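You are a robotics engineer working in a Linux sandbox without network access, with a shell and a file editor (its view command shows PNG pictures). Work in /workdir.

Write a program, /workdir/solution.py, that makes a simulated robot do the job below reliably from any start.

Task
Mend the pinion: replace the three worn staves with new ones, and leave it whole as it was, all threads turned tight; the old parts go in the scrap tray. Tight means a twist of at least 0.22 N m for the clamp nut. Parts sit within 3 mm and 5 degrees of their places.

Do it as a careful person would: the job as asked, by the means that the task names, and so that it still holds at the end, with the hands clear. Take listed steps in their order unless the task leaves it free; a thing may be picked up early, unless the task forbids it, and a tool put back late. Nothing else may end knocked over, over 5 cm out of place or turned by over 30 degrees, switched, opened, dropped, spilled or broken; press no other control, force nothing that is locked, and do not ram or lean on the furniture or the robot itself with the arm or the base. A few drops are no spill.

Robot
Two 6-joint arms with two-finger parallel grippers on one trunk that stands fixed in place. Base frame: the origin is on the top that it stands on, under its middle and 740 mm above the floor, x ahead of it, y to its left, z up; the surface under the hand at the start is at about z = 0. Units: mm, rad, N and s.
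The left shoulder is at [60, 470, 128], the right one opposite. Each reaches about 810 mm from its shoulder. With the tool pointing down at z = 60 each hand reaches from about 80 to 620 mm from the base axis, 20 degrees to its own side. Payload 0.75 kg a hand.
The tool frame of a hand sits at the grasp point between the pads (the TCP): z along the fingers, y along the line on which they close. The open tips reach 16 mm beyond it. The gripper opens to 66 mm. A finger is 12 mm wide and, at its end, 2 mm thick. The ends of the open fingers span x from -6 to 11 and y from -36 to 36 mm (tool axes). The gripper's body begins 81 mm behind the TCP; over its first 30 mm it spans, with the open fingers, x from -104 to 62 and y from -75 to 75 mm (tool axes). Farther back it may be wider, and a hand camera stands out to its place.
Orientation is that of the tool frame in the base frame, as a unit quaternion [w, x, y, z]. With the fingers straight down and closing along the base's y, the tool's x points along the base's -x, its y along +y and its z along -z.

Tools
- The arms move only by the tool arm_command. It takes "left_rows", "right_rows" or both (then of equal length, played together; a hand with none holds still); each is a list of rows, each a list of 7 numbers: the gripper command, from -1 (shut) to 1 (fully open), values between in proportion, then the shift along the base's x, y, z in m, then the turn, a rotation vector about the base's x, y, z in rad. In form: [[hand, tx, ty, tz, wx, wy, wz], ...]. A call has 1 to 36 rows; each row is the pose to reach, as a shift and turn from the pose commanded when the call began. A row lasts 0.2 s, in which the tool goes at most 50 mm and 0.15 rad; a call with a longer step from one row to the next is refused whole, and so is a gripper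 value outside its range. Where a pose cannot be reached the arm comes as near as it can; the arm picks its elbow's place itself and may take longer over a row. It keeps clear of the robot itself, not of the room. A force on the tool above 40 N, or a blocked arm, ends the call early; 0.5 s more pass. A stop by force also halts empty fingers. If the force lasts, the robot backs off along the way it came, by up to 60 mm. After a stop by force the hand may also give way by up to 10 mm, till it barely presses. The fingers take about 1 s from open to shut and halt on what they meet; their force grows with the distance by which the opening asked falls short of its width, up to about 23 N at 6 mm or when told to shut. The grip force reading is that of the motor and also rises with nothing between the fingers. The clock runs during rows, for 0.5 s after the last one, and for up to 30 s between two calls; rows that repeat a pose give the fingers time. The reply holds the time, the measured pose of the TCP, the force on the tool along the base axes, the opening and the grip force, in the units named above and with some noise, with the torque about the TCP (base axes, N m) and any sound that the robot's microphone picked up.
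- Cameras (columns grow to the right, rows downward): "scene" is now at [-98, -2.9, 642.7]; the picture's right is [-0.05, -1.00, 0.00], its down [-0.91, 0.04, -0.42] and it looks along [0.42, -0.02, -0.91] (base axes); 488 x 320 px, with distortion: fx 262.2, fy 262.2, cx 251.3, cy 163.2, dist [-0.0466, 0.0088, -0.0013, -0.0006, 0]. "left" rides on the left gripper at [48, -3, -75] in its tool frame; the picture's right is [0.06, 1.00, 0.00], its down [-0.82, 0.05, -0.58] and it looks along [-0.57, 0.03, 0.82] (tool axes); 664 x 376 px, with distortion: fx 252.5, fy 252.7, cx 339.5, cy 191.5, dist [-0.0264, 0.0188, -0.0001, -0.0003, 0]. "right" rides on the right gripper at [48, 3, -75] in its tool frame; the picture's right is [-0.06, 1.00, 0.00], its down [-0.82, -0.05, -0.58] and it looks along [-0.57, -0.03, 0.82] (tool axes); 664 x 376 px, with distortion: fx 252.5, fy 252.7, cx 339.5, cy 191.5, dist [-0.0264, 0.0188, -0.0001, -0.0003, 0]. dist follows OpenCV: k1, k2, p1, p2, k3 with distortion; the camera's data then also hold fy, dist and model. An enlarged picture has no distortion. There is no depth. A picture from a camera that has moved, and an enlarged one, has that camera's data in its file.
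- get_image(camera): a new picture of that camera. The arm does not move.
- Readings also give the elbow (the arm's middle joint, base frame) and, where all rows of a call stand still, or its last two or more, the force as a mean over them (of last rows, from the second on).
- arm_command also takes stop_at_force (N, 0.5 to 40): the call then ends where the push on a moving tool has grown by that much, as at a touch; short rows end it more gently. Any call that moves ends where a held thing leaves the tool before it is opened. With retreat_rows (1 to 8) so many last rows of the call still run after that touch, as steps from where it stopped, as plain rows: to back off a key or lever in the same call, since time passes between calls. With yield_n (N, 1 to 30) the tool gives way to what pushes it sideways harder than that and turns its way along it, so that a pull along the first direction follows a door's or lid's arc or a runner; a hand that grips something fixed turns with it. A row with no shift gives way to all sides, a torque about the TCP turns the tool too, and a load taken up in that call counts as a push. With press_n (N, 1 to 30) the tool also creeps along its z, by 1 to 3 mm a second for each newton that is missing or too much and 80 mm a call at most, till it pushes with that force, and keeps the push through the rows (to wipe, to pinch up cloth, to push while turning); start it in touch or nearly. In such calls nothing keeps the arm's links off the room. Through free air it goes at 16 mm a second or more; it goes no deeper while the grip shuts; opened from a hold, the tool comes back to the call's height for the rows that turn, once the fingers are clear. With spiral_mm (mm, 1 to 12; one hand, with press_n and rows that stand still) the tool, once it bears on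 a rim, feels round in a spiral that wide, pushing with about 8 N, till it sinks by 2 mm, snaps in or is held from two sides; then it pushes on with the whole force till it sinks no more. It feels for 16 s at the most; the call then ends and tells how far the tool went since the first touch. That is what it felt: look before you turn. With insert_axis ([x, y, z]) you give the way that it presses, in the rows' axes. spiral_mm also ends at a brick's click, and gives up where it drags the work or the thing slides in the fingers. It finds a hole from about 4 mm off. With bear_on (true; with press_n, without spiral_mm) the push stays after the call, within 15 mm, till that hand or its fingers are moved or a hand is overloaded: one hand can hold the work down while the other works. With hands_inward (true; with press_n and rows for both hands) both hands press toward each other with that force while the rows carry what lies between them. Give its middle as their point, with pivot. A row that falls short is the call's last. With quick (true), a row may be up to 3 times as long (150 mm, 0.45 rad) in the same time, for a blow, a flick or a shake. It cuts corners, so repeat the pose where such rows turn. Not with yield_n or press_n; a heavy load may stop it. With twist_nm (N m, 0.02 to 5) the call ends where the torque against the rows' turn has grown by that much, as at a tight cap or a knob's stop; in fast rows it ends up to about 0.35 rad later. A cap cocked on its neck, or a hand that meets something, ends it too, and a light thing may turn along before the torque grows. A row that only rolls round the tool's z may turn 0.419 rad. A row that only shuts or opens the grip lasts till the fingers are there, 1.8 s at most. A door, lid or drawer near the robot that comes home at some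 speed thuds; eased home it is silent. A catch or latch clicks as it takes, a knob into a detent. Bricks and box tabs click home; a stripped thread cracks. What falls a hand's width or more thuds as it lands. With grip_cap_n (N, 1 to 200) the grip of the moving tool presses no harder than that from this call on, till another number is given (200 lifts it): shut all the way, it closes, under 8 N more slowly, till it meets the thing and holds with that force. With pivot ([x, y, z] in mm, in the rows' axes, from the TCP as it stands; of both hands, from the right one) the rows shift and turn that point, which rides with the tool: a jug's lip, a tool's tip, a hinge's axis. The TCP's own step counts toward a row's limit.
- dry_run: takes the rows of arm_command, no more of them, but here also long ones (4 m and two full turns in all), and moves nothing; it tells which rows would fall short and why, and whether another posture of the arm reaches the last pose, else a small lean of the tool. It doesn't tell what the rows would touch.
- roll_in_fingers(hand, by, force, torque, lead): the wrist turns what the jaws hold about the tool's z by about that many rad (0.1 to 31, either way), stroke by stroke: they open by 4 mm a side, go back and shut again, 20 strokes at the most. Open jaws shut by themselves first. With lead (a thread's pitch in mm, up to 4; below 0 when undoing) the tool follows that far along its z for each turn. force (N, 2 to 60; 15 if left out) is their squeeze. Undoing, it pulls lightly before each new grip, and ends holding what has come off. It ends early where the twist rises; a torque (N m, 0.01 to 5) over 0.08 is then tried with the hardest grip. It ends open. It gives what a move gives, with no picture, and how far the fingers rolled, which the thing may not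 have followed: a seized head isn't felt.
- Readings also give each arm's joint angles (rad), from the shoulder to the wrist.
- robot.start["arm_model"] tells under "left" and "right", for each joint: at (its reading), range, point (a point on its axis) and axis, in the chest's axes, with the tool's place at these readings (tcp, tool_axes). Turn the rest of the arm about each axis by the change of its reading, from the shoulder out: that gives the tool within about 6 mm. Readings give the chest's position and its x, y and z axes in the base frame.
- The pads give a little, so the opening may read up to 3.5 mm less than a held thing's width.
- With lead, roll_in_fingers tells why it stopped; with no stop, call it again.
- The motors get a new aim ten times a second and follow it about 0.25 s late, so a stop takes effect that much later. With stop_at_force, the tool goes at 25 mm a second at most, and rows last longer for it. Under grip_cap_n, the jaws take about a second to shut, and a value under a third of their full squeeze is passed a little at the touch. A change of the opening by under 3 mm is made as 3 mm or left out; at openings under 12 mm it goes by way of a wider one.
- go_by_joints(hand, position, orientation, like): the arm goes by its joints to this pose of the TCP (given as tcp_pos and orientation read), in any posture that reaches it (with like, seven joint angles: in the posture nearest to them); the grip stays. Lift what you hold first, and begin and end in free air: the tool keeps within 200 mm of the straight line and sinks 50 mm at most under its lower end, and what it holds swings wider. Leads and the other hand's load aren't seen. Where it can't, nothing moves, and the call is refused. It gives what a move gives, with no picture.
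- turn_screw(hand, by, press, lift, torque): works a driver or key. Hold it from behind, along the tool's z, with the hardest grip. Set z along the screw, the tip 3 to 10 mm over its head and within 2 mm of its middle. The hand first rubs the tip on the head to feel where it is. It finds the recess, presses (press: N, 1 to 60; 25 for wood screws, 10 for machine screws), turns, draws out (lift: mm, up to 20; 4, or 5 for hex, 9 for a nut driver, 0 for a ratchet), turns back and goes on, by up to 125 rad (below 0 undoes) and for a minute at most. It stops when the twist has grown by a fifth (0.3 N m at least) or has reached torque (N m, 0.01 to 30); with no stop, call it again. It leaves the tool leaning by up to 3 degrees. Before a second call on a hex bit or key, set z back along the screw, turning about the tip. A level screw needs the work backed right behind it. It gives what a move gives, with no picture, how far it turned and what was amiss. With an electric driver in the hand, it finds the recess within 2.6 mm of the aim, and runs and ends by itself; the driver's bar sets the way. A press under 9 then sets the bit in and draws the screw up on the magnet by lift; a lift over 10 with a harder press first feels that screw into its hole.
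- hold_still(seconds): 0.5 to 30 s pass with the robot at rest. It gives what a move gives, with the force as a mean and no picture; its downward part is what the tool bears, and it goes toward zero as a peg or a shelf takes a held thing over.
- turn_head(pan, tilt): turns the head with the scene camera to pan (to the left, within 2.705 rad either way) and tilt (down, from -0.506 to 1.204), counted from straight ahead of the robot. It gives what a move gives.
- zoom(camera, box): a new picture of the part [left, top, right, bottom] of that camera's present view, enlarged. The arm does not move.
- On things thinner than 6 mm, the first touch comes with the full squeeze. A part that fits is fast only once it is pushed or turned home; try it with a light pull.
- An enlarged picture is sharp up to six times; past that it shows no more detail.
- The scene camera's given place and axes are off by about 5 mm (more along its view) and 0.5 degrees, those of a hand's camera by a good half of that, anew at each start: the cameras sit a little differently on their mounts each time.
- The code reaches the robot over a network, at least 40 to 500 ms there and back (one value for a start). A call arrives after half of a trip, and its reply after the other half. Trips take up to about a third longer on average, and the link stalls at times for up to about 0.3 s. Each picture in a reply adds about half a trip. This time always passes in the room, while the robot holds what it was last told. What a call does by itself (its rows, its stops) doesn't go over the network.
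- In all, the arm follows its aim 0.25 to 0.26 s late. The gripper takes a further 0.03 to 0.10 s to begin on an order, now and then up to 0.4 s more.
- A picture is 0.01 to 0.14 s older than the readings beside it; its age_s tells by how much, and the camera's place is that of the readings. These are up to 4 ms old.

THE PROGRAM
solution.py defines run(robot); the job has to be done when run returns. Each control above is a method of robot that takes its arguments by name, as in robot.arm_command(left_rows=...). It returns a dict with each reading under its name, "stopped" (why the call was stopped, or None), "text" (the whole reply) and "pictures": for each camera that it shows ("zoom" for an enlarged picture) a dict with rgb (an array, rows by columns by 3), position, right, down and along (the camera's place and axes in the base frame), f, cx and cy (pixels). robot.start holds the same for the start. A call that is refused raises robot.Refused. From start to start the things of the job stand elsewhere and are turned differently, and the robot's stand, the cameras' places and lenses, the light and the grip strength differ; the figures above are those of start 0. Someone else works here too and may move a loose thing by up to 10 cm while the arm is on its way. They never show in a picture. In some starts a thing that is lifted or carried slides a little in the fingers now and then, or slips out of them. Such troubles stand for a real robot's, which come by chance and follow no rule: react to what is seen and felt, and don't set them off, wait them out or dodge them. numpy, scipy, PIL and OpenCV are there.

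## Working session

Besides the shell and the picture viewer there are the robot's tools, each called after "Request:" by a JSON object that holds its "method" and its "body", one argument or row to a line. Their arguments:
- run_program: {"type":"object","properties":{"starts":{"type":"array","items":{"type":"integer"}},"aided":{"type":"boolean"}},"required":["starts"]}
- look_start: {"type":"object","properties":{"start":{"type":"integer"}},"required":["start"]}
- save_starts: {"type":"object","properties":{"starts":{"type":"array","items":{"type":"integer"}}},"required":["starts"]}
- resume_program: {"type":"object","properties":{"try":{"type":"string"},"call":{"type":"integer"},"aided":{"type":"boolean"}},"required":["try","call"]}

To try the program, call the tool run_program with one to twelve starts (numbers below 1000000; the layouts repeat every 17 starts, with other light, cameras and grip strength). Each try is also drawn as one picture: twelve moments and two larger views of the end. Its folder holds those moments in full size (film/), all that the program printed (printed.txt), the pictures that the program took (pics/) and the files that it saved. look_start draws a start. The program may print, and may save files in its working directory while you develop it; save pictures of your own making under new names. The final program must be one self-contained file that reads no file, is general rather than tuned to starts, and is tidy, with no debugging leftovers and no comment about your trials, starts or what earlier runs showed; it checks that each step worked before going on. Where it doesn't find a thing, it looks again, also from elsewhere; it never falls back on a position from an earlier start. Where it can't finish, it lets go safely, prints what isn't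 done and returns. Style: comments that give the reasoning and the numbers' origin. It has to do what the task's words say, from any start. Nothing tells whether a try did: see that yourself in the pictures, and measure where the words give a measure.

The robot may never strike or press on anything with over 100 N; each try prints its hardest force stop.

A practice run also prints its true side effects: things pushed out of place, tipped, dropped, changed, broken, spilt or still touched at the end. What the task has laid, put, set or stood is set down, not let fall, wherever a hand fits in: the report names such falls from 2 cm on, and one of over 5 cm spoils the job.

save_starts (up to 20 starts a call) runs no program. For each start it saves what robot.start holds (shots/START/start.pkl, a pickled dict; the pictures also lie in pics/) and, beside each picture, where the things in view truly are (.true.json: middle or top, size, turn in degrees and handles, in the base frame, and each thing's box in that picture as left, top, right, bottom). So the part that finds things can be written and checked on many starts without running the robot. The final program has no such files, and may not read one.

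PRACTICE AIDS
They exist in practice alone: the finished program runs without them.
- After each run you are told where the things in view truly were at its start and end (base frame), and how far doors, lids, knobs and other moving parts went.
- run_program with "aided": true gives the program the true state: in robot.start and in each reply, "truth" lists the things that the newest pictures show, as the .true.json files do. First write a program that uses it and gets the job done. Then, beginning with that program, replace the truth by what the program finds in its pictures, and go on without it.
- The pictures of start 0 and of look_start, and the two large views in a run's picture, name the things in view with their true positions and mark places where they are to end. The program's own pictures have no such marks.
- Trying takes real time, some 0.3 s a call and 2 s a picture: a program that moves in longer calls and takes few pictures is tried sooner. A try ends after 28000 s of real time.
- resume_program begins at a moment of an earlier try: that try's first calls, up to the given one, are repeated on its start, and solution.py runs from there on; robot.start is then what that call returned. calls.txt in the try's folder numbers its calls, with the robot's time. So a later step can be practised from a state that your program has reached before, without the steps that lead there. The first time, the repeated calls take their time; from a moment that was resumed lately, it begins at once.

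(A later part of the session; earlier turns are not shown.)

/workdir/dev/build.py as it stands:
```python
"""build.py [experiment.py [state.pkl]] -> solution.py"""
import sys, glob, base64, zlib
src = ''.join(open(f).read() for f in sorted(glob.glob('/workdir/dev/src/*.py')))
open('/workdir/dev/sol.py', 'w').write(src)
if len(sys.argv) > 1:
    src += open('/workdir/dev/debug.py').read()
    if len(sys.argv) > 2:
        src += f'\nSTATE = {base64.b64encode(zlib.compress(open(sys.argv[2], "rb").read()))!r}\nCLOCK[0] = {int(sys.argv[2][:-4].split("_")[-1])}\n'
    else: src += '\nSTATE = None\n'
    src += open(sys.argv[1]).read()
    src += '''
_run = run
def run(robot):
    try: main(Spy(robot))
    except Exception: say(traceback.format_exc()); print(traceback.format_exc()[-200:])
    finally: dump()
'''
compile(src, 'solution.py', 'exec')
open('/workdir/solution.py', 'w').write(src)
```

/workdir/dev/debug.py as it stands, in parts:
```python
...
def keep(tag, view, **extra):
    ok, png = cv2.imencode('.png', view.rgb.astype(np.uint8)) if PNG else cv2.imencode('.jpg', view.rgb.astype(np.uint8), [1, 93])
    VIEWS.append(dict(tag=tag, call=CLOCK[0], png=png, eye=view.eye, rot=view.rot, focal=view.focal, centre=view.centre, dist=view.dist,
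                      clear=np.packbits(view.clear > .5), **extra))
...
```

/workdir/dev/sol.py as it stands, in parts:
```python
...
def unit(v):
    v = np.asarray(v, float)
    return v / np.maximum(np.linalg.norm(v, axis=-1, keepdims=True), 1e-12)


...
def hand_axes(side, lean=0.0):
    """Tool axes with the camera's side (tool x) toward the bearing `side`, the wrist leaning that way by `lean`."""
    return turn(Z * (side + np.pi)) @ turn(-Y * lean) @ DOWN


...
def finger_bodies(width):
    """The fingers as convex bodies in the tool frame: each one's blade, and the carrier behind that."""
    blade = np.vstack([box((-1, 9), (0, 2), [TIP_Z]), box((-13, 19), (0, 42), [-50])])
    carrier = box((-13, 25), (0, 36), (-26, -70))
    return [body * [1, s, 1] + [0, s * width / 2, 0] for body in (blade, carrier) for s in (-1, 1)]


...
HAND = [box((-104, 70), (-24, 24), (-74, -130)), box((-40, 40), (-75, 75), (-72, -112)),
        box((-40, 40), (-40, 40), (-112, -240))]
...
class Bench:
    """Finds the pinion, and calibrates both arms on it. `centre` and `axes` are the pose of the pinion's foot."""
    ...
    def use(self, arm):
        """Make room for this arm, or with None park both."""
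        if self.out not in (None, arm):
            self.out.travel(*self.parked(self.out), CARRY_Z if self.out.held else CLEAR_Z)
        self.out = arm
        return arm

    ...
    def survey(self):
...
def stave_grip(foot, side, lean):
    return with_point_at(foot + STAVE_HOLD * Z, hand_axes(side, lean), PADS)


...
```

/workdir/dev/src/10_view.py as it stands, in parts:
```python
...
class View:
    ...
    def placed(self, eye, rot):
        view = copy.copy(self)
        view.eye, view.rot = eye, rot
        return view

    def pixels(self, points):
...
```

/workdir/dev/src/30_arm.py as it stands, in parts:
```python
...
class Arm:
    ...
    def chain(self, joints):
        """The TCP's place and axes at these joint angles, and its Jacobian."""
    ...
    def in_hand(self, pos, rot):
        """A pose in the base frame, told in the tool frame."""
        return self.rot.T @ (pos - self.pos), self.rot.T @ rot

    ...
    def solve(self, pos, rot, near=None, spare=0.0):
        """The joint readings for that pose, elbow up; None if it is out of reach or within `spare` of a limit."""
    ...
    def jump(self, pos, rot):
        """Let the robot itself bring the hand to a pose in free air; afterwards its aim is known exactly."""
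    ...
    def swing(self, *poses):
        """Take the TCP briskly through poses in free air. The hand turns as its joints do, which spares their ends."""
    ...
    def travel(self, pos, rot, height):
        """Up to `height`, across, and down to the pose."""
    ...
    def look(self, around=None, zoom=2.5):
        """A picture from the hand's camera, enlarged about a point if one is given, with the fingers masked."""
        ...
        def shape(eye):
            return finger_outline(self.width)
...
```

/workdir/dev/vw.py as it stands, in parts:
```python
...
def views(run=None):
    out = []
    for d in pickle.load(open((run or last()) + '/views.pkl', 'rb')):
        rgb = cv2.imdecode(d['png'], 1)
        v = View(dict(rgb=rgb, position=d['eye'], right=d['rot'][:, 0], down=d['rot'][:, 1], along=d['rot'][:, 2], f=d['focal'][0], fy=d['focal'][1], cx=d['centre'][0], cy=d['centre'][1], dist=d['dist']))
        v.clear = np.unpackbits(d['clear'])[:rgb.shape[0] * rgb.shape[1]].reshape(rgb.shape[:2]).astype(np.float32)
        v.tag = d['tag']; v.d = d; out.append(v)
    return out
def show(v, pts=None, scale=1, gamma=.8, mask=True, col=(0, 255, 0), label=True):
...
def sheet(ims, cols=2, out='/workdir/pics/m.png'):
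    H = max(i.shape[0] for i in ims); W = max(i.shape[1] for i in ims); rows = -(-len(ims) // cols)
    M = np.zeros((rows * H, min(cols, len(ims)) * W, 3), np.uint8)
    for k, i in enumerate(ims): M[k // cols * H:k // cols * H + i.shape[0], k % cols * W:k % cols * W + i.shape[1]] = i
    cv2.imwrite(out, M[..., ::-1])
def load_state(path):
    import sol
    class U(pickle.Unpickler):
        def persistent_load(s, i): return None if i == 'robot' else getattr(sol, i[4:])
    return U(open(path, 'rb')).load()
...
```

```bash
cd /workdir; w(){ awk -F'[][ ]' -v a=$2 -v b=$3 '$2>=a && $2<=b' runs/027_start$1/say.txt | grep -v "CHECKP\|TEXT" | cut -c1-165; echo; }; w 15 110 170; w 12 308 335; w 10 272 305
```

```text
[110 338s]   l.lift -5.65 (1) comes_along pos [200.4  33.7 182.3] lag [ 0.1 -1.3 -0.1] w 53.30 tz 0.05 
[111 340s]   l.fingers 66.00 (1) comes_along pos [200.4  33.7 182.3] lag [-0.4 -0.8  1. ] w 65.90 tz 0.00 
[112 346s]   l.travel (1) look_down pos [206.4  31.2 223.1] lag [-0.1  0.9 -0.7] w 65.90 tz -0.02 
[113 346s] FIT see_nut<find_nut [200.31  34.3  161.27] moved [ 0.13 -0.02  0.93] [ -0.72   0.67 167.12] share 0.68 n 227
[114 352s]   l.travel (1) come_down pos [200.   32.9 213.4] lag [-0.2 -0.7  1.1] w 65.90 tz -0.02 
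[115 354s]   l.place (1) come_down pos [200.   33.1 211.5] lag [0. 0. 0.] w 65.90 tz -0.04 
[116 358s]   l.lower (1) come_down pos [200.1  33.1 185.3] lag [-0.1 -0.5  3. ] w 65.90 tz -0.01 
[117 361s]   l.fingers 0 (1) seize pos [200.3  33.8 185.3] lag [0.1 0.2 3. ] w 53.30 tz 0.02 
[119 370s]   l.twist 3.14 (2) comes_along pos [200.1  34.4 186. ] lag [-0.3 -0.6  3.7] w 53.30 tz 0.00 
[120 373s]   l.lift 9.19 (1) comes_along pos [200.1  35.  193.3] lag [-0.4  0.   1.8] w 53.30 tz 0.03 
[121 375s] STOPPED arm_command stopped in row 6 (left hand): the held thing left the tool; the commanded pose is now the measured one
[121 375s] !! Mishap the left arm was stopped: stopped in row 6 (left hand): the held thing left the tool; the commanded pose is now the measured one play<follow
[122 378s]   l.fingers 26.00 (1) come_clear pos [200.2  35.3 214.4] lag [-0.2  0.9 11.9] w 25.90 tz -0.03 
[123 381s]   l.glide (1) come_clear pos [200.3  36.2 243.6] lag [-0.   1.8 11.1] w 25.90 tz -0.02 
[126 388s]   l.travel (3) use pos [289.3 399.2 321.9] lag [-0.7 -0.8  1.9] w 25.90 tz 0.10 
[127 388s] SPOT [203. 312.   0.]
[128 395s]   l.travel (1) look_down pos [206.5  30.9 223.6] lag [-0.2  0.6 -1.1] w 25.90 tz 0.05 
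[129 395s] FIT see_nut<find_nut [200.36  34.22 161.23] moved [ 0.05 -0.08 -0.03] [ -0.56   0.57 166.12] share 0.67 n 223
[130 398s]   l.travel (1) look_down pos [206.6  30.8 223.9] lag [-0.2  0.6 -0.8] w 25.90 tz -0.01 
[131 398s] FIT see_nut<find_nut [200.3   34.28 161.31] moved [-0.06  0.06  0.07] [ -0.65   0.79 166.47] share 0.67 n 223
[132 405s]   l.travel (1) come_down pos [200.3  34.5 213. ] lag [0.2 0.9 0.7] w 65.90 tz -0.01 
[133 407s]   l.place (1) come_down pos [199.5  33.9 210.2] lag [0. 0. 0.] w 65.90 tz 0.05 
[134 410s]   l.lower (1) come_down pos [201.5  33.2 184.6] lag [ 1.3 -0.4  2.3] w 65.90 tz -0.02 
[135 413s]   l.fingers 0 (1) seize pos [200.2  32.8 184.4] lag [ 0.  -0.8  2.1] w 53.30 tz 0.05 
[136 415s] STOPPED arm_command stopped in row 7 (left hand): the held thing left the tool; the commanded pose is now the measured one
[136 415s] !! Mishap the left arm was stopped: stopped in row 7 (left hand): the held thing left the tool; the commanded pose is now the measured one play<follow
[137 418s]   l.fingers 26.00 (1) come_clear pos [201.4  31.6 189.3] lag [ 0.5 -1.2 11.8] w 25.90 tz 0.01 
[138 421s]   l.glide (1) come_clear pos [201.3  32.8 217.6] lag [ 0.4 -0.  10.1] w 25.90 tz 0.00 
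[141 429s]   l.travel (3) use pos [288.4 399.2 320.6] lag [-1.6 -0.8  0.6] w 25.90 tz 0.04 
[142 429s] SPOT [203. 312.   0.]
[143 435s]   l.travel (1) look_down pos [204.9  30.  224.8] lag [-1.8 -0.3 -0. ] w 25.90 tz 0.03 
[144 435s] FIT see_nut<find_nut [200.24  34.24 161.82] moved [-0.06 -0.04  0.51] [ -0.85  -0.41 132.93] share 0.63 n 213
[145 438s]   l.travel (1) look_down pos [205.8  29.2 225.2] lag [-0.8 -1.1 -0.1] w 25.90 tz 0.04 
[146 438s] FIT see_nut<find_nut [200.48  34.11 161.37] moved [ 0.24 -0.14 -0.45] [ -1.06  -0.5  133.11] share 0.69 n 232
[147 445s]   l.travel (1) come_down pos [200.3  33.3 213.5] lag [ 0.3 -0.3  1.1] w 65.90 tz 0.13 
[148 448s]   l.place (1) come_down pos [200.4  34.1 210.7] lag [0. 0. 0.] w 65.90 tz -0.06 
[149 451s]   l.lower (1) come_down pos [198.9  33.  183.4] lag [-1.1 -0.6  1. ] w 65.90 tz 0.02 
[150 454s]   l.fingers 0 (1) seize pos [199.2  32.8 183.4] lag [-0.8 -0.9  1.1] w 53.30 tz 0.03 
[151 456s] STOPPED arm_command stopped in row 6 (left hand): the held thing left the tool; the commanded pose is now the measured one
[151 456s] !! Mishap the left arm was stopped: stopped in row 6 (left hand): the held thing left the tool; the commanded pose is now the measured one play<follow
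[152 458s]   l.fingers 26.00 (1) come_clear pos [208.1  27.4 189.4] lag [ 6.8 -2.9 12.3] w 25.60 tz 0.05 
[153 461s]   l.glide (1) come_clear pos [203.5  30.  211.1] lag [ 2.1 -0.4  4. ] w 25.90 tz 0.04 
[156 469s]   l.travel (3) use pos [287.7 399.9 320.4] lag [-2.3 -0.1  0.4] w 25.90 tz 0.08 
[157 469s] SPOT [203. 312.   0.]
[158 476s]   l.travel (1) look_down pos [205.   31.8 224.9] lag [-1.8  1.7  0. ] w 25.90 tz 0.02 
[159 476s] FIT see_nut<find_nut [200.28  34.13 161.09] moved [-0.2   0.03 -0.29] [-0.68 -0.07 95.52] share 0.71 n 196
[160 479s]   l.travel (1) look_down pos [205.3  31.1 224.9] lag [-1.4  1.   0.3] w 25.90 tz 0.01 
[161 479s] FIT see_nut<find_nut [200.23  34.13 160.91] moved [-0.05 -0.01 -0.18] [-0.69 -0.07 95.53] share 0.70 n 196
[162 484s]   l.travel (1) come_down pos [200.4  33.8 213.4] lag [-0.5 -0.4  1.5] w 65.90 tz 0.02 
[163 486s]   l.place (1) come_down pos [201.2  33.5 209.4] lag [0. 0. 0.] w 65.90 tz -0.03 
[164 489s]   l.lower (1) come_down pos [200.5  34.  183.9] lag [-0.4 -0.1  2. ] w 65.90 tz 0.03 
[165 492s]   l.fingers 0 (1) seize pos [200.6  33.8 183.9] lag [-0.3 -0.4  2. ] w 53.30 tz -0.02 
[166 496s]   l.twist 1.24 (1) comes_along pos [200.2  34.5 184.3] lag [-0.2 -0.3  2.4] w 53.30 tz 0.03 
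[167 498s]   l.lift 7.89 (1) comes_along pos [200.3  36.6 191.8] lag [-0.1  1.8  2. ] w 53.30 tz -0.05 
[168 501s]   l.lift 25 (1) nut_off pos [200.1  36.4 215.2] lag [-0.3  1.6  0.4] w 53.30 tz 0.04 
[169 507s]   l.travel (1) set_down pos [203.8 313.2  54.3] lag [0.5 1.2 1.3] w 53.30 tz -0.05 
[170 510s]   l.place (1) set_down pos [203.1 312.3  53.8] lag [0. 0. 0.] w 53.30 tz 0.00 

[308 750s]   l.lift 35 (1) renew pos [323.1  11.2 151.7] lag [-1.   0.4  0.7] w 26.40 tz -0.03 
[309 750s] FIT renew<attempt [325.84   8.9   28.15] moved [0.24 0.55 1.06] [ 0.62  0.6  -0.  ] share 0.79 n 84
[309 750s] == disc_on real 644
[311 761s]   l.travel (2) look_down pos [431.3 213.6 129.5] lag [-0.2  1.5  0.2] w 26.40 tz 0.07 
[312 761s] FIT see_disc<find_disc [439.89 211.5    0.34] moved [0.39 0.06 0.34] [-0.15 -0.07 22.79] share 0.92 n 273
[313 765s]   l.travel (1) come_down pos [443.8 211.6  65.2] lag [ 0.4  0.3 -1.1] w 66.00 tz -0.01 
[314 767s]   l.place (1) come_down pos [443.2 211.9  63.9] lag [0. 0. 0.] w 66.00 tz -0.02 
[315 770s]   l.lower (1) come_down pos [443.  209.7  36.8] lag [-0.4 -1.6  0.5] w 66.00 tz 0.02 
[316 772s]   l.fingers 0 (1) seize pos [443.2 210.5  36.5] lag [-0.2 -0.8  0.1] w 41.10 tz 0.04 
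[317 774s] STOPPED arm_command stopped in row 5 (left hand): the held thing left the tool; the commanded pose is now the measured one
[317 774s] !! Mishap the left arm was stopped: stopped in row 5 (left hand): the held thing left the tool; the commanded pose is now the measured one play<follow
[318 776s]   l.fingers 26.00 (1) come_clear pos [443.2 210.9 136. ] lag [ 2.8 -1.  12.4] w 26.00 tz -0.02 
[319 779s]   l.glide (1) come_clear pos [442.7 211.2 164.2] lag [ 2.3 -0.7 10.6] w 26.00 tz 0.00 
[322 783s]   l.travel (3) look_down pos [431.7 211.1 129.2] lag [-0.2 -1.  -0.5] w 26.00 tz 0.01 
[323 783s] FIT see_disc<find_disc [438.16 210.82   0.13] moved [-1.73 -0.68 -0.21] [-0.18 -0.04 24.31] share 0.94 n 274
[324 787s]   l.travel (1) come_down pos [442.8 210.2  66.5] lag [ 1.2 -0.4  0.4] w 66.00 tz 0.02 
[325 789s]   l.place (1) come_down pos [441.1 211.   65. ] lag [0. 0. 0.] w 66.00 tz -0.02 
[326 792s]   l.lower (1) come_down pos [441.7 210.6  35.2] lag [ 0.1  0.  -1. ] w 66.00 tz 0.01 
[327 794s]   l.fingers 0 (1) seize pos [442.3 210.4  35. ] lag [ 0.6 -0.2 -1.1] w 41.10 tz 0.03 
[328 800s]   l.travel (1) disc_on pos [293.3  38.5 211.3] lag [-0.8 -2.6 -3. ] w 41.10 tz 0.06 
[329 800s] FIT see_held<_g [ 3.77 -0.16  7.86] moved [ 0.27 -0.16 -0.14] [-0.07 -0.78  0.18] share 0.61 n 115
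[329 800s] HELD [ 4.07 -0.13 34.71] [0.21 0.78 0.  ]
[332 806s]   l.place (3) disc_on pos [294.3  41.9 207.8] lag [-0.1  0.3 -0.1] w 41.10 tz 0.06 

[272 719s]   l.fingers 0 (1) seize pos [104.7 235.2  35.7] lag [0.4 0.3 0.4] w 40.80 tz 0.09 
[273 726s]   l.travel (1) disc_on pos [193.4  36.5 214.8] lag [-0.9  1.2 -1.2] w 40.80 tz 0.01 
[274 726s] FIT see_held<_g [ 4.02 -0.38  6.76] moved [ 0.52 -0.38 -1.24] [-0.15 -1.25 -0.37] share 0.63 n 99
[274 726s] HELD [ 3.3  -0.31 35.09] [0.22 0.95 0.  ]
[277 732s]   l.place (3) disc_on pos [194.9  36.2 207.6] lag [ 0.   0.2 -0.5] w 40.80 tz -0.04 
[278 735s]   l.place (1) disc_on pos [195.4  36.1 192.7] lag [0. 0. 0.] w 40.80 tz -0.07 
[279 737s]   l.glide (1) disc_on pos [195.3  35.7 177.3] lag [ 0.4 -0.1  0.6] w 40.80 tz -0.04 
[280 740s]   l.glide (1) disc_on pos [195.8  35.8 162.8] lag [0.9 0.  0.1] w 40.80 tz -0.06 
[281 742s]   l.glide (1) disc_on pos [195.7  35.6 153.2] lag [ 0.8 -0.2  0.5] w 40.80 tz -0.03 
[282 744s]   l.glide (1) disc_on pos [195.8  35.6 149.7] lag [ 0.9 -0.1  5. ] w 40.80 tz -0.08 
[283 746s]   l.ease (1) disc_on pos [195.9  35.6 151.5] lag [ 1.  -0.2  2.8] w 40.80 tz -0.02 
[284 748s]   l.fingers 66.00 (1) disc_on pos [196.   35.5 151.2] lag [1.5 1.4 0. ] w 66.00 tz 0.03 
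[285 750s]   l.lift 40 (1) disc_on pos [195.7  35.1 192.3] lag [1.2 1.  1.2] w 66.00 tz -0.02 
[286 754s]   l.travel (1) look_down pos [175.8  45.  247.8] lag [-0.2  0.5  1.1] w 66.00 tz 0.05 
[287 754s] FIT see_disc<disc_on [191.65  34.49 113.32] moved [ 0.43 -0.07 -0.33] [-0.08 -0.05 89.93] share 0.92 n 297
[287 754s] !! Mishap the top disc does not sit as it did disc_on<attempt
[288 756s]   l.fingers 66.00 (1) come_clear pos [175.8  45.  247.9] lag [-0.2  0.5  1.3] w 66.00 tz -0.01 
[289 759s]   l.glide (1) come_clear pos [175.3  44.4 277.4] lag [-0.7 -0.1  0.8] w 66.00 tz 0.04 
[290 762s]   l.travel (1) look_down pos [175.6  44.3 247.4] lag [-0.8 -0.1  1.1] w 66.00 tz 0.05 
[291 762s] FIT see_disc<find_disc [191.49  33.86 113.71] moved [-0.16 -0.62  0.39] [-0.05  0.06 -0.1 ] share 0.92 n 297
[292 767s]   l.travel (1) come_down pos [194.9  35.2 181. ] lag [-0.1  0.6  1.3] w 66.00 tz -0.02 
[293 769s]   l.place (1) come_down pos [195.   34.8 179. ] lag [0. 0. 0.] w 66.00 tz -0.03 
[294 772s]   l.lower (1) come_down pos [194.5  34.8 148.8] lag [-0.4  0.2 -0.9] w 66.00 tz 0.00 
[295 774s]   l.fingers 0 (1) seize pos [194.3  35.7 149. ] lag [-0.7  1.1 -0.7] w 40.80 tz 0.00 
[296 780s]   l.travel (1) disc_on pos [190.8  32.  210.5] lag [-0.8  0.5 -4.4] w 40.80 tz 0.00 
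[297 780s] FIT see_held<_g [ 2.87 -0.62  7.52] moved [-0.63 -0.62 -0.48] [-0.24 -0.45 -0.18] share 0.62 n 97
[297 780s] HELD [ 2.2  -0.5  34.79] [-0.24  0.46  0.  ]
[299 785s]   l.place (2) disc_on pos [192.1  32.1 207.8] lag [ 0.  -0.  -0.2] w 40.80 tz -0.01 
[304 795s]   l.place (5) disc_on pos [191.9  32.  193.4] lag [-0.1 -0.1  0.4] w 40.80 tz 0.05 
[305 798s]   l.glide (1) disc_on pos [192.5  32.7 176.6] lag [0.4 0.5 0.2] w 40.80 tz 0.01 
```

```bash
cd /workdir; python3 dev/vw.py runs/027_start16 2 1.3 270 292; ls runs/027_start16/film; head -c 1500 runs/027_start16/calls.txt; cp pics/m.png pics/a.png; sed -n 275,279p runs/027_start16/calls.txt | cut -c1-600
```

```text
[('see_held', 270), ('see_cage', 270), ('see_held', 292), ('see_cage', 292)]
00_0s.png
01_37s.png
02_64s.png
03_94s.png
04_136s.png
05_193s.png
06_243s.png
07_347s.png
08_475s.png
09_603s.png
10_672s.png
11_787s.png
1 1.2 s go_by_joints
2 2.6 s arm_command
3 2.7 s zoom
4 4.8 s go_by_joints
5 6.2 s arm_command
6 6.3 s zoom
7 7.9 s turn_head
8 8.0 s get_image
9 8.4 s zoom
10 14.1 s arm_command
11 14.2 s get_image
12 18.9 s arm_command
13 19.1 s get_image
14 26.1 s arm_command
15 26.2 s get_image
16 31.2 s arm_command
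17 31.3 s get_image
18 36.9 s arm_command
19 41.5 s arm_command
20 41.6 s get_image
21 46.6 s arm_command
22 46.7 s get_image
23 53.6 s arm_command
24 53.7 s get_image
25 58.6 s arm_command
26 58.8 s get_image
27 63.5 s arm_command
28 63.6 s get_image
29 63.8 s get_image
30 68.8 s arm_command
31 69.0 s zoom
32 74.7 s arm_command
33 76.7 s arm_command
34 79.5 s arm_command
35 81.6 s arm_command
36 85.4 s arm_command
37 87.5 s arm_command
38 91.5 s arm_command
39 93.5 s arm_command
40 95.5 s arm_command
41 99.6 s arm_command
42 101.6 s arm_command
43 105.6 s arm_command
44 107.7 s arm_command
45 109.7 s arm_command
46 111.7 s arm_command
47 115.8 s arm_command
48 117.8 s arm_command
49 121.8 s arm_command
50 123.9 s arm_command
51 127.9 s arm_command
52 129.9 s arm_command
53 134.0 s arm_command
54 136.0 s arm_command
55 138.1 s arm_command
56 142.1 s arm_command
57 144.1 s arm_command
58 148.1 s arm_command
59 150.2 s arm_command
60 152.2 s arm_command
61 154.3 s arm_command
62 156.3 s arm_command
63 160.3 s arm_command
64 162.4 s arm_command
65 166.4 s arm_command
66 168.4 s arm_command
67 170.5 s arm_command
68 174.5 s arm_command
69 176.6 s arm_command
70 180.6 s arm_command275 704.0 s arm_command
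276 706.2 s arm_command
277 708.9 s arm_command
278 712.9 s arm_command
279 715.5 s arm_command
```

View /workdir/runs/027_start16/film.png

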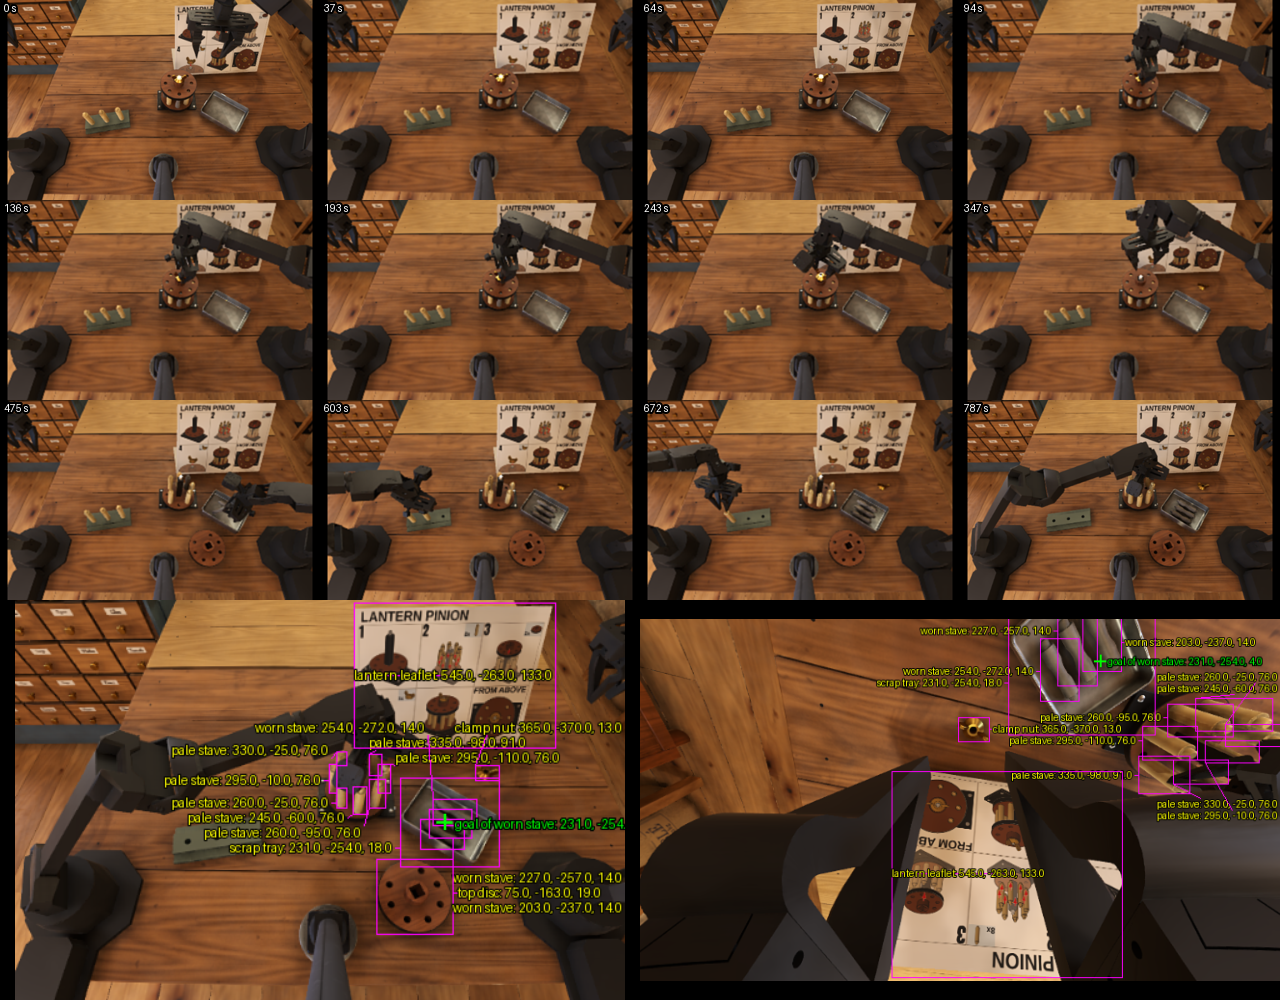

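View /workdir/pics/m.png

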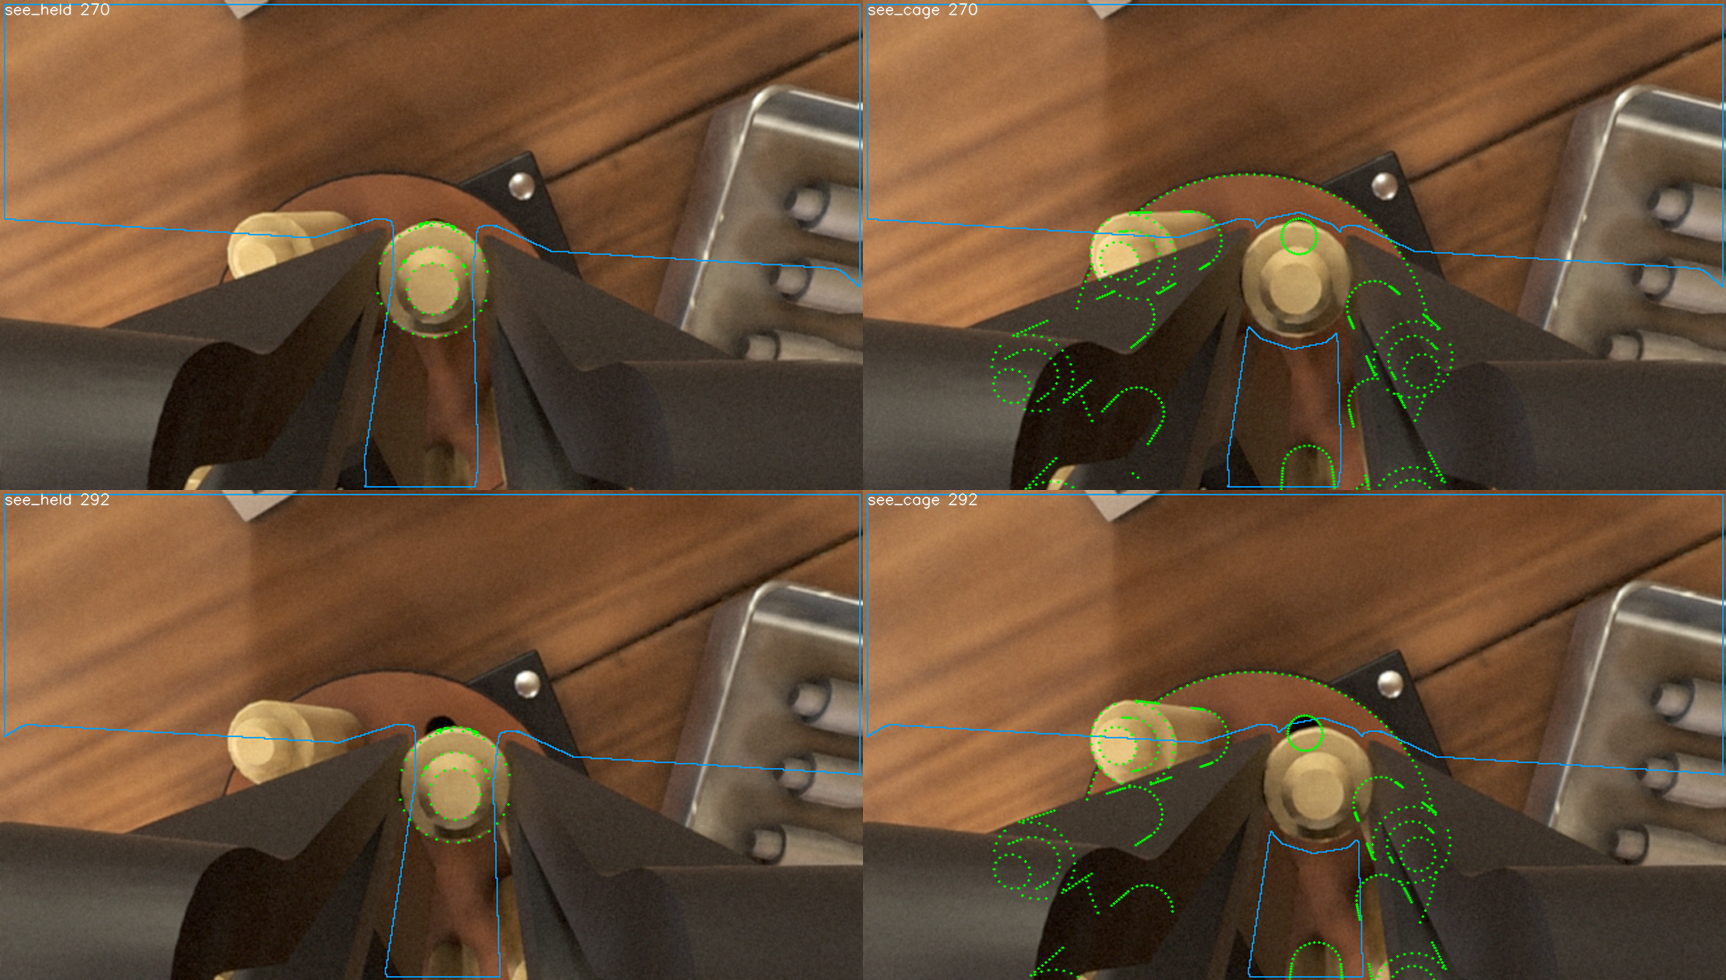

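```bash
cd /workdir; python3 - <<'E'
import cv2
im=cv2.imread('runs/027_start16/film/11_787s.png'); print(im.shape)
h,w=im.shape[:2]
c=im[int(h*.15):int(h*.62),int(w*.36):int(w*.72)]
cv2.imwrite('pics/m.png',cv2.resize((255*(c/255)**.6).astype('uint8'),None,fx=5,fy=5,interpolation=cv2.INTER_CUBIC))
E
python3 - <<'E'
import sys; sys.path.insert(0,'/workdir/dev')
from vw import *
for run,f,side,foot,g in (('027_start16','renew7_258',0,[331.26,-97.38,28],[-28.22,-22.92]),('027_start7','scrap2_153',1,[197.92,96.72,28],[61.22,-11.46]),('027_start12','scrap2_175',1,[290.22,92.64,28],[107.45,-17.19])):
    b,c,s=load_state(glob.glob(f'/workdir/runs/{run}/state_{f.split("_")[0]}_*')[0]); a=b.arms[side]
    for dz in (32,16,0):
        q=a.solve(*stave_grip(np.array(foot)+dz*Z,*np.radians(g))); print(run,dz,q, 'sink', -np.linalg.pinv(a.chain(q)[2])[:,2]*1000)
print(a.limits)
E
```

```text
(400, 640, 3)
027_start16 32 [ 1.23  0.9   0.47 -0.33  1.49 -2.47] sink [-0.   -2.37  7.97 -0.14 -5.3   1.81]
027_start16 16 [ 1.23  0.87  0.58 -0.33  1.42 -2.44] sink [-0.   -1.07  5.39 -0.22 -4.09  1.42]
027_start16 0 [ 1.23  0.86  0.65 -0.34  1.36 -2.43] sink [-0.   -0.43  4.15 -0.27 -3.51  1.25]
027_start7 32 [ 1.37  0.72  0.78 -0.14  1.48 -2.91] sink [-0.   -0.45  4.15 -0.05 -3.67  0.51]
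027_start7 16 [ 1.37  0.71  0.84 -0.14  1.42 -2.91] sink [-0.   -0.1   3.51 -0.07 -3.38  0.47]
027_start7 0 [ 1.37  0.71  0.9  -0.14  1.37 -2.91] sink [-0.    0.18  3.01 -0.09 -3.16  0.45]
027_start12 32 [1.12 0.87 0.5  0.17 1.55 2.43] sink [ 0.   -2.13  7.47  0.02 -5.27 -0.88]
027_start12 16 [1.12 0.84 0.6  0.17 1.47 2.41] sink [ 0.   -1.01  5.27  0.07 -4.2  -0.71]
027_start12 0 [1.12 0.83 0.68 0.17 1.41 2.4 ] sink [ 0.   -0.42  4.13  0.1  -3.65 -0.63]
[[-3.05  3.05]
 [-1.82  1.22]
 [ 0.03  3.11]
 [-3.05  3.05]
 [-1.83  2.2 ]
 [-3.05  3.05]]
```

View /workdir/pics/m.png

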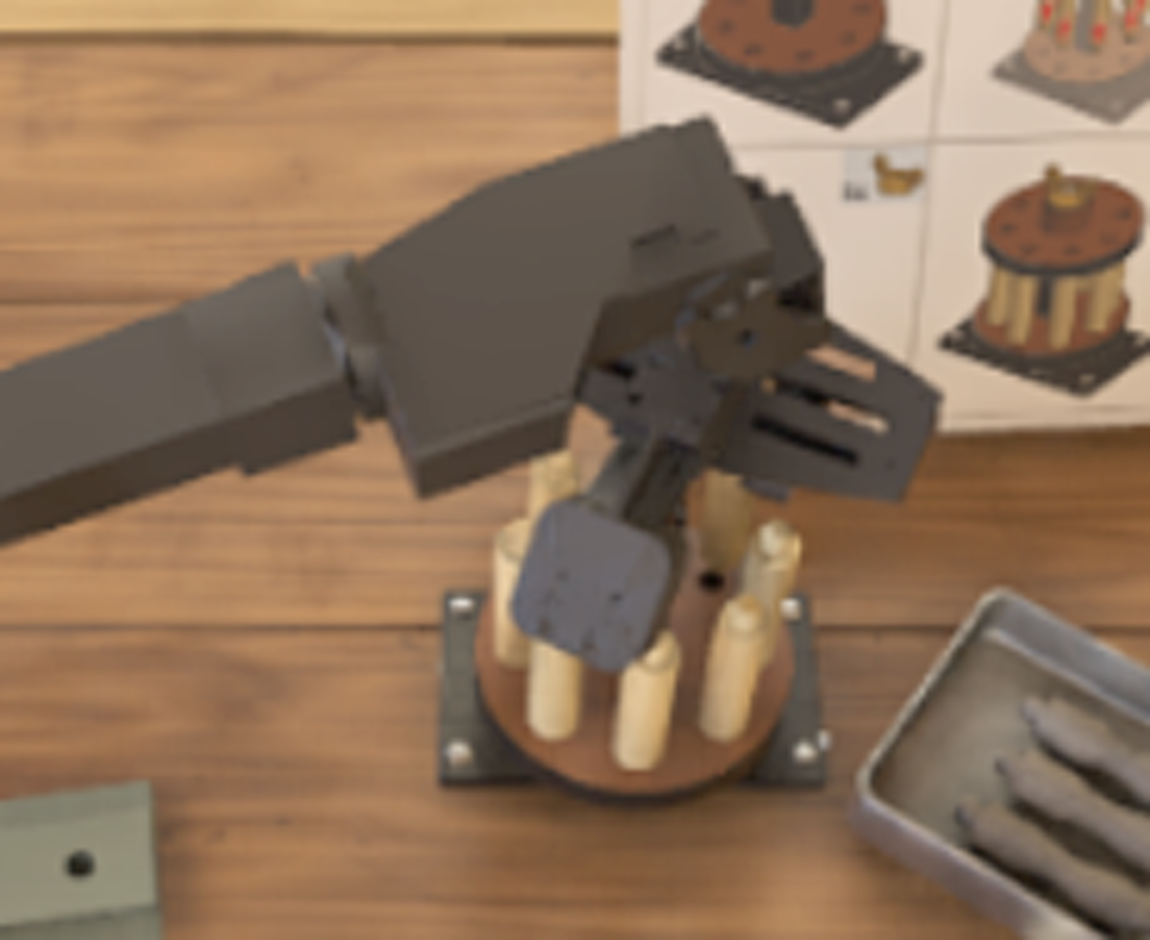

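```bash
cd /workdir; cat > dev/y5.py <<'E'
def main(robot):
    b = Bench(robot); b.survey(); b.use(None)
    L, R = b.arms
    R.opening = 26
    P = np.array([300., -90, 260])
    R.travel(P, hand_axes(np.pi), 260)
    z = unit([0, -1, 0.05]); x = unit(np.cross(np.cross(z, Z), z)); rot = np.array([x, np.cross(z, x), z]).T
    L.jump(np.array([300., 130, 290]), rot)
    for s in (180, 225, 270, 135, 90):
        R.swing((P, hand_axes(np.radians(s))))
        v = L.look(R.pos - 50 * R.rot[:, 2], 1.8)
        keep(f'g{s}', v.placed(*R.in_hand(v.eye, v.rot)), width=R.width)
E
python3 dev/build.py dev/y5.py
```

```text
(no output)
```

Request:
{"method": "run_program", "body": {
  "starts": [0]
}}

```text
start 0: the program ran to its end; ended at 94 s after 39 calls; force stops 0; side effects: none; picture: runs/028_start0/film.png
truly, at the start (base frame, mm): pale stave middle [298.0, 333.0, 54.0], turned -94.0 degrees; pale stave middle [230.0, 75.0, 76.0], turned -90.0 degrees; pale stave middle [294.0, 273.0, 54.0], turned -94.0 degrees; pale stave middle [160.0, 75.0, 76.0], turned -90.0 degrees; pale stave middle [290.0, 213.0, 54.0], turned -94.0 degrees; pale stave middle [160.0, 5.0, 76.0], turned -90.0 degrees; top disc middle [195.0, 40.0, 133.0], turned -90.0 degrees; clamp nut middle [195.0, 40.0, 165.0], turned -90.0 degrees; worn stave middle [145.0, 40.0, 76.0], turned -90.0 degrees; scrap top [234.0, -188.0, 4.0], turned -118.0 degrees; stave rack middle [294.0, 273.0, 8.0], turned -94.0 degrees; lantern leaflet middle [459.0, -210.0, 133.0], turned -90.0 degrees; scrap tray middle [234.0, -188.0, 18.0], turned -118.0 degrees
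truly, at the end (base frame, mm): pale stave middle [298.0, 333.0, 54.0], turned -94.0 degrees; pale stave middle [230.0, 75.0, 76.0], turned -90.0 degrees; pale stave middle [294.0, 273.0, 54.0], turned -94.0 degrees; pale stave middle [160.0, 75.0, 76.0], turned -90.0 degrees; pale stave middle [290.0, 213.0, 54.0], turned -94.0 degrees; pale stave middle [160.0, 5.0, 76.0], turned -90.0 degrees; top disc middle [195.0, 40.0, 133.0], turned -90.0 degrees; clamp nut middle [195.0, 40.0, 165.0], turned -90.0 degrees; worn stave middle [195.0, 90.0, 76.0], turned -90.0 degrees; worn stave middle [145.0, 40.0, 76.0], turned -90.0 degrees; scrap top [234.0, -188.0, 4.0], turned -118.0 degrees; lantern leaflet middle [459.0, -210.0, 133.0], turned -90.0 degrees; scrap tray middle [234.0, -188.0, 18.0], turned -118.0 degrees; stave rack middle [294.0, 273.0, 8.0], turned -94.0 degrees
```

```bash
cd /workdir; cat > dev/t7.py <<'E'
from vw import *
ims=[]
for v in views('/workdir/runs/028_start0'):
    if v.tag in ('g180','g225','g270','g90'):
        im=show(v,None,1.4,.5,mask=False)
        for body,col in [(b,(0,255,0)) for b in finger_bodies(v.d['width'])]+[(b,(255,255,0)) for b in HAND]:
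            h=cv2.convexHull(((v.pixels(body)+.5)*1.4).astype(np.int32)); cv2.polylines(im,[h],True,col,1)
        ims.append(im)
sheet(ims,2)
E
python3 dev/t7.py; grep -h "lower (1) take\|GRIP right" runs/027_start*/say.txt | awk '/GRIP/{g=$0} /r.lower/{print g, " | ", $0}' | sed 's/\[[0-9]* [0-9]*s\]//g' | cut -c1-130 | sort -k6 | head -50
```

```text
 GRIP right [197.92  96.72  28.  ] [ 61.22 -11.46]  |     r.lower (1) take pos [198.4  93.9 115.4] lag [3.4 1.9 1.8] w 25.50 tz -0
 GRIP right [143.57  35.86  28.  ] [-179.65    5.73]  |     r.lower (1) take pos [146.1  34.4 113.6] lag [-0.3 -1.2 -1.6] w 26.20 
 GRIP right [250.09  -6.52  28.  ] [-179.68    5.73]  |     r.lower (1) take pos [253.   -5.3 113.9] lag [ 0.1  1.  -0.2] w 26.20 
 GRIP right [240.44  42.41  28.  ] [-179.74    5.73]  |     r.lower (1) take pos [243.6  41.9 115. ] lag [ 0.4 -0.6  1.1] w 26.20 
 GRIP right [141.51  35.11  28.  ] [-179.96    5.73]  |     r.lower (1) take pos [141.9  36.2 114.3] lag [-1.5  1.1 -1.6] w 26.20 
 GRIP right [192.49  40.6   28.  ] [-179.96    5.73]  |     r.lower (1) take pos [195.5  40.8 111.8] lag [ 1.1  0.7 -3. ] w 26.20 
 GRIP right [229.14   1.02  28.  ] [-44.65   5.73]  |     r.lower (1) take pos [228.2   2.9 116.2] lag [ 0.2  0.4 -0.6] w 26.20 tz
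 GRIP right [335.64 -41.41  28.  ] [-44.68   5.73]  |     r.lower (1) take pos [333.6 -40.1 115.4] lag [-0.6 -0.5  0.1] w 26.20 tz
 GRIP right [325.96   7.45  28.  ] [-44.74   5.73]  |     r.lower (1) take pos [324.4   7.9 115.7] lag [ 0.  -0.7  0.2] w 26.20 tz
 GRIP right [226.89  -0.19  28.  ] [-44.96   5.73]  |     r.lower (1) take pos [224.5   1.7 114. ] lag [-0.5  0.1 -1.5] w 26.20 tz
 GRIP right [277.86   5.3   28.  ] [-44.96   5.73]  |     r.lower (1) take pos [277.    9.1 116.3] lag [0.8 1.8 1. ] w 26.20 tz -0
 GRIP right [283.78 -43.8   28.  ] [-45.01   5.73]  |     r.lower (1) take pos [281.7 -42.  115.7] lag [-0.3  0.6  0.6] w 26.20 tz
 GRIP right [340.83   8.91  28.  ] [-45.02   5.73]  |     r.lower (1) take pos [340.1  12.7 114.3] lag [ 0.9  1.3 -1.7] w 26.00 tz
 GRIP right [237.94  -0.81  28.  ] [-45.06   5.73]  |     r.lower (1) take pos [236.5   1.  114.6] lag [ 0.1 -0.1 -0.2] w 26.20 tz
 GRIP right [273.83  -2.16  28.  ] [-45.12   5.73]  |     r.lower (1) take pos [272.2  -1.4 114. ] lag [ 0.9 -1.3 -0.5] w 26.20 tz
 GRIP right [233.08  11.28  28.  ] [-45.13   5.73]  |     r.lower (1) take pos [230.3  13.5 114.3] lag [-1.   1.  -1.3] w 26.20 tz
 GRIP right [331.26 -97.38  28.  ] [-45.41   5.73]  |     r.lower (1) take pos [328.1 -97.5 115.5] lag [-0.9 -1.5  0. ] w 26.10 tz
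 GRIP right [234.95  -1.73  28.  ] [-45.58   5.73]  |     r.lower (1) take pos [232.7  -0.  115. ] lag [-0.3  0.5  0.1] w 25.90 tz
 GRIP right [305.51  94.28  28.  ] [107.17 -17.19]  |     r.lower (1) take pos [305.   90.6 118.9] lag [-1.8  1.1  4.7] w 26.00 tz
 GRIP right [290.22  92.64  28.  ] [107.45 -17.19]  |     r.lower (1) take pos [291.1  89.2 117.2] lag [-0.6  2.   4. ] w 26.20 tz
 GRIP right [191.47  85.14  28.  ] [112.96  -5.73]  |     r.lower (1) take pos [192.2  81.4 115. ] lag [-0.3  0.1 -0.3] w 25.80 tz
 GRIP right [242.45  90.63  28.  ] [112.96 -11.46]  |     r.lower (1) take pos [244.8  87.3 117. ] lag [1.2 0.9 3.5] w 25.80 tz 0.
 GRIP right [299.81  43.75  28.  ] [113.24  -5.73]  |     r.lower (1) take pos [302.3  42.1 112. ] lag [ 0.9  2.  -2.1] w 25.90 tz
 GRIP right [193.26  86.16  28.  ] [113.27  -5.73]  |     r.lower (1) take pos [194.6  83.6 117.5] lag [-0.5  1.3  0.9] w 25.90 tz
 GRIP right [238.65  83.27  28.  ] [118.53 -11.46]  |     r.lower (1) take pos [237.4  79.9 118.1] lag [-2.   0.8  2.8] w 25.90 tz
 GRIP right [149.96  34.48  28.  ] [179.42   5.73]  |     r.lower (1) take pos [152.4  37.7 115.5] lag [0.2 2.3 0.9] w 25.90 tz 0.
 GRIP right [246.16 -61.41  28.  ] [179.59   5.73]  |     r.lower (1) take pos [247.9 -60.6 116.1] lag [-0.3  1.   1.6] w 26.20 tz
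 GRIP right [147.81  46.83  28.  ] [179.87   5.73]  |     r.lower (1) take pos [151.   46.1 113. ] lag [ 0.6  0.  -0.9] w 26.20 tz
 GRIP right [188.55  33.38  28.  ] [179.88   5.73]  |     r.lower (1) take pos [190.4  34.7 114.2] lag [ 0.2  1.3 -0.6] w 26.20 tz
 GRIP right [152.62  34.64  28.  ] [179.94   5.73]  |     r.lower (1) take pos [154.9  33.2 114.6] lag [-0.2 -1.2 -0.5] w 26.20 tz
 GRIP right [255.49  44.3   28.  ] [179.98   5.73]  |     r.lower (1) take pos [257.5  43.  118.8] lag [-0.8 -0.9  3.9] w 26.00 tz
 GRIP right [198.43  -8.43  28.  ] [179.99   5.73]  |     r.lower (1) take pos [201.8  -7.3 114.7] lag [ 0.3  1.  -0.1] w 26.20 tz
 GRIP right [200.46  83.98  28.  ] [66.5  -5.73]  |     r.lower (1) take pos [197.3  82.2 115.3] lag [-1.1  2.4  0.9] w 25.90 tz -
 GRIP right [202.68  84.58  28.  ] [67.02 -5.73]  |     r.lower (1) take pos [201.6  80.4 110.7] lag [ 0.2 -0.1 -3.6] w 26.00 tz 0
 GRIP right [296.52 -11.77  28.  ] [89.59  5.73]  |     r.lower (1) take pos [296.2 -14.6 114.8] lag [-0.4 -0.6  0.1] w 25.90 tz 0
 GRIP right [248.44  41.56  28.  ] [89.99  5.73]  |     r.lower (1) take pos [248.9  38.7 106.5] lag [-0.2  0.1 -8.5] w 25.90 tz -
```

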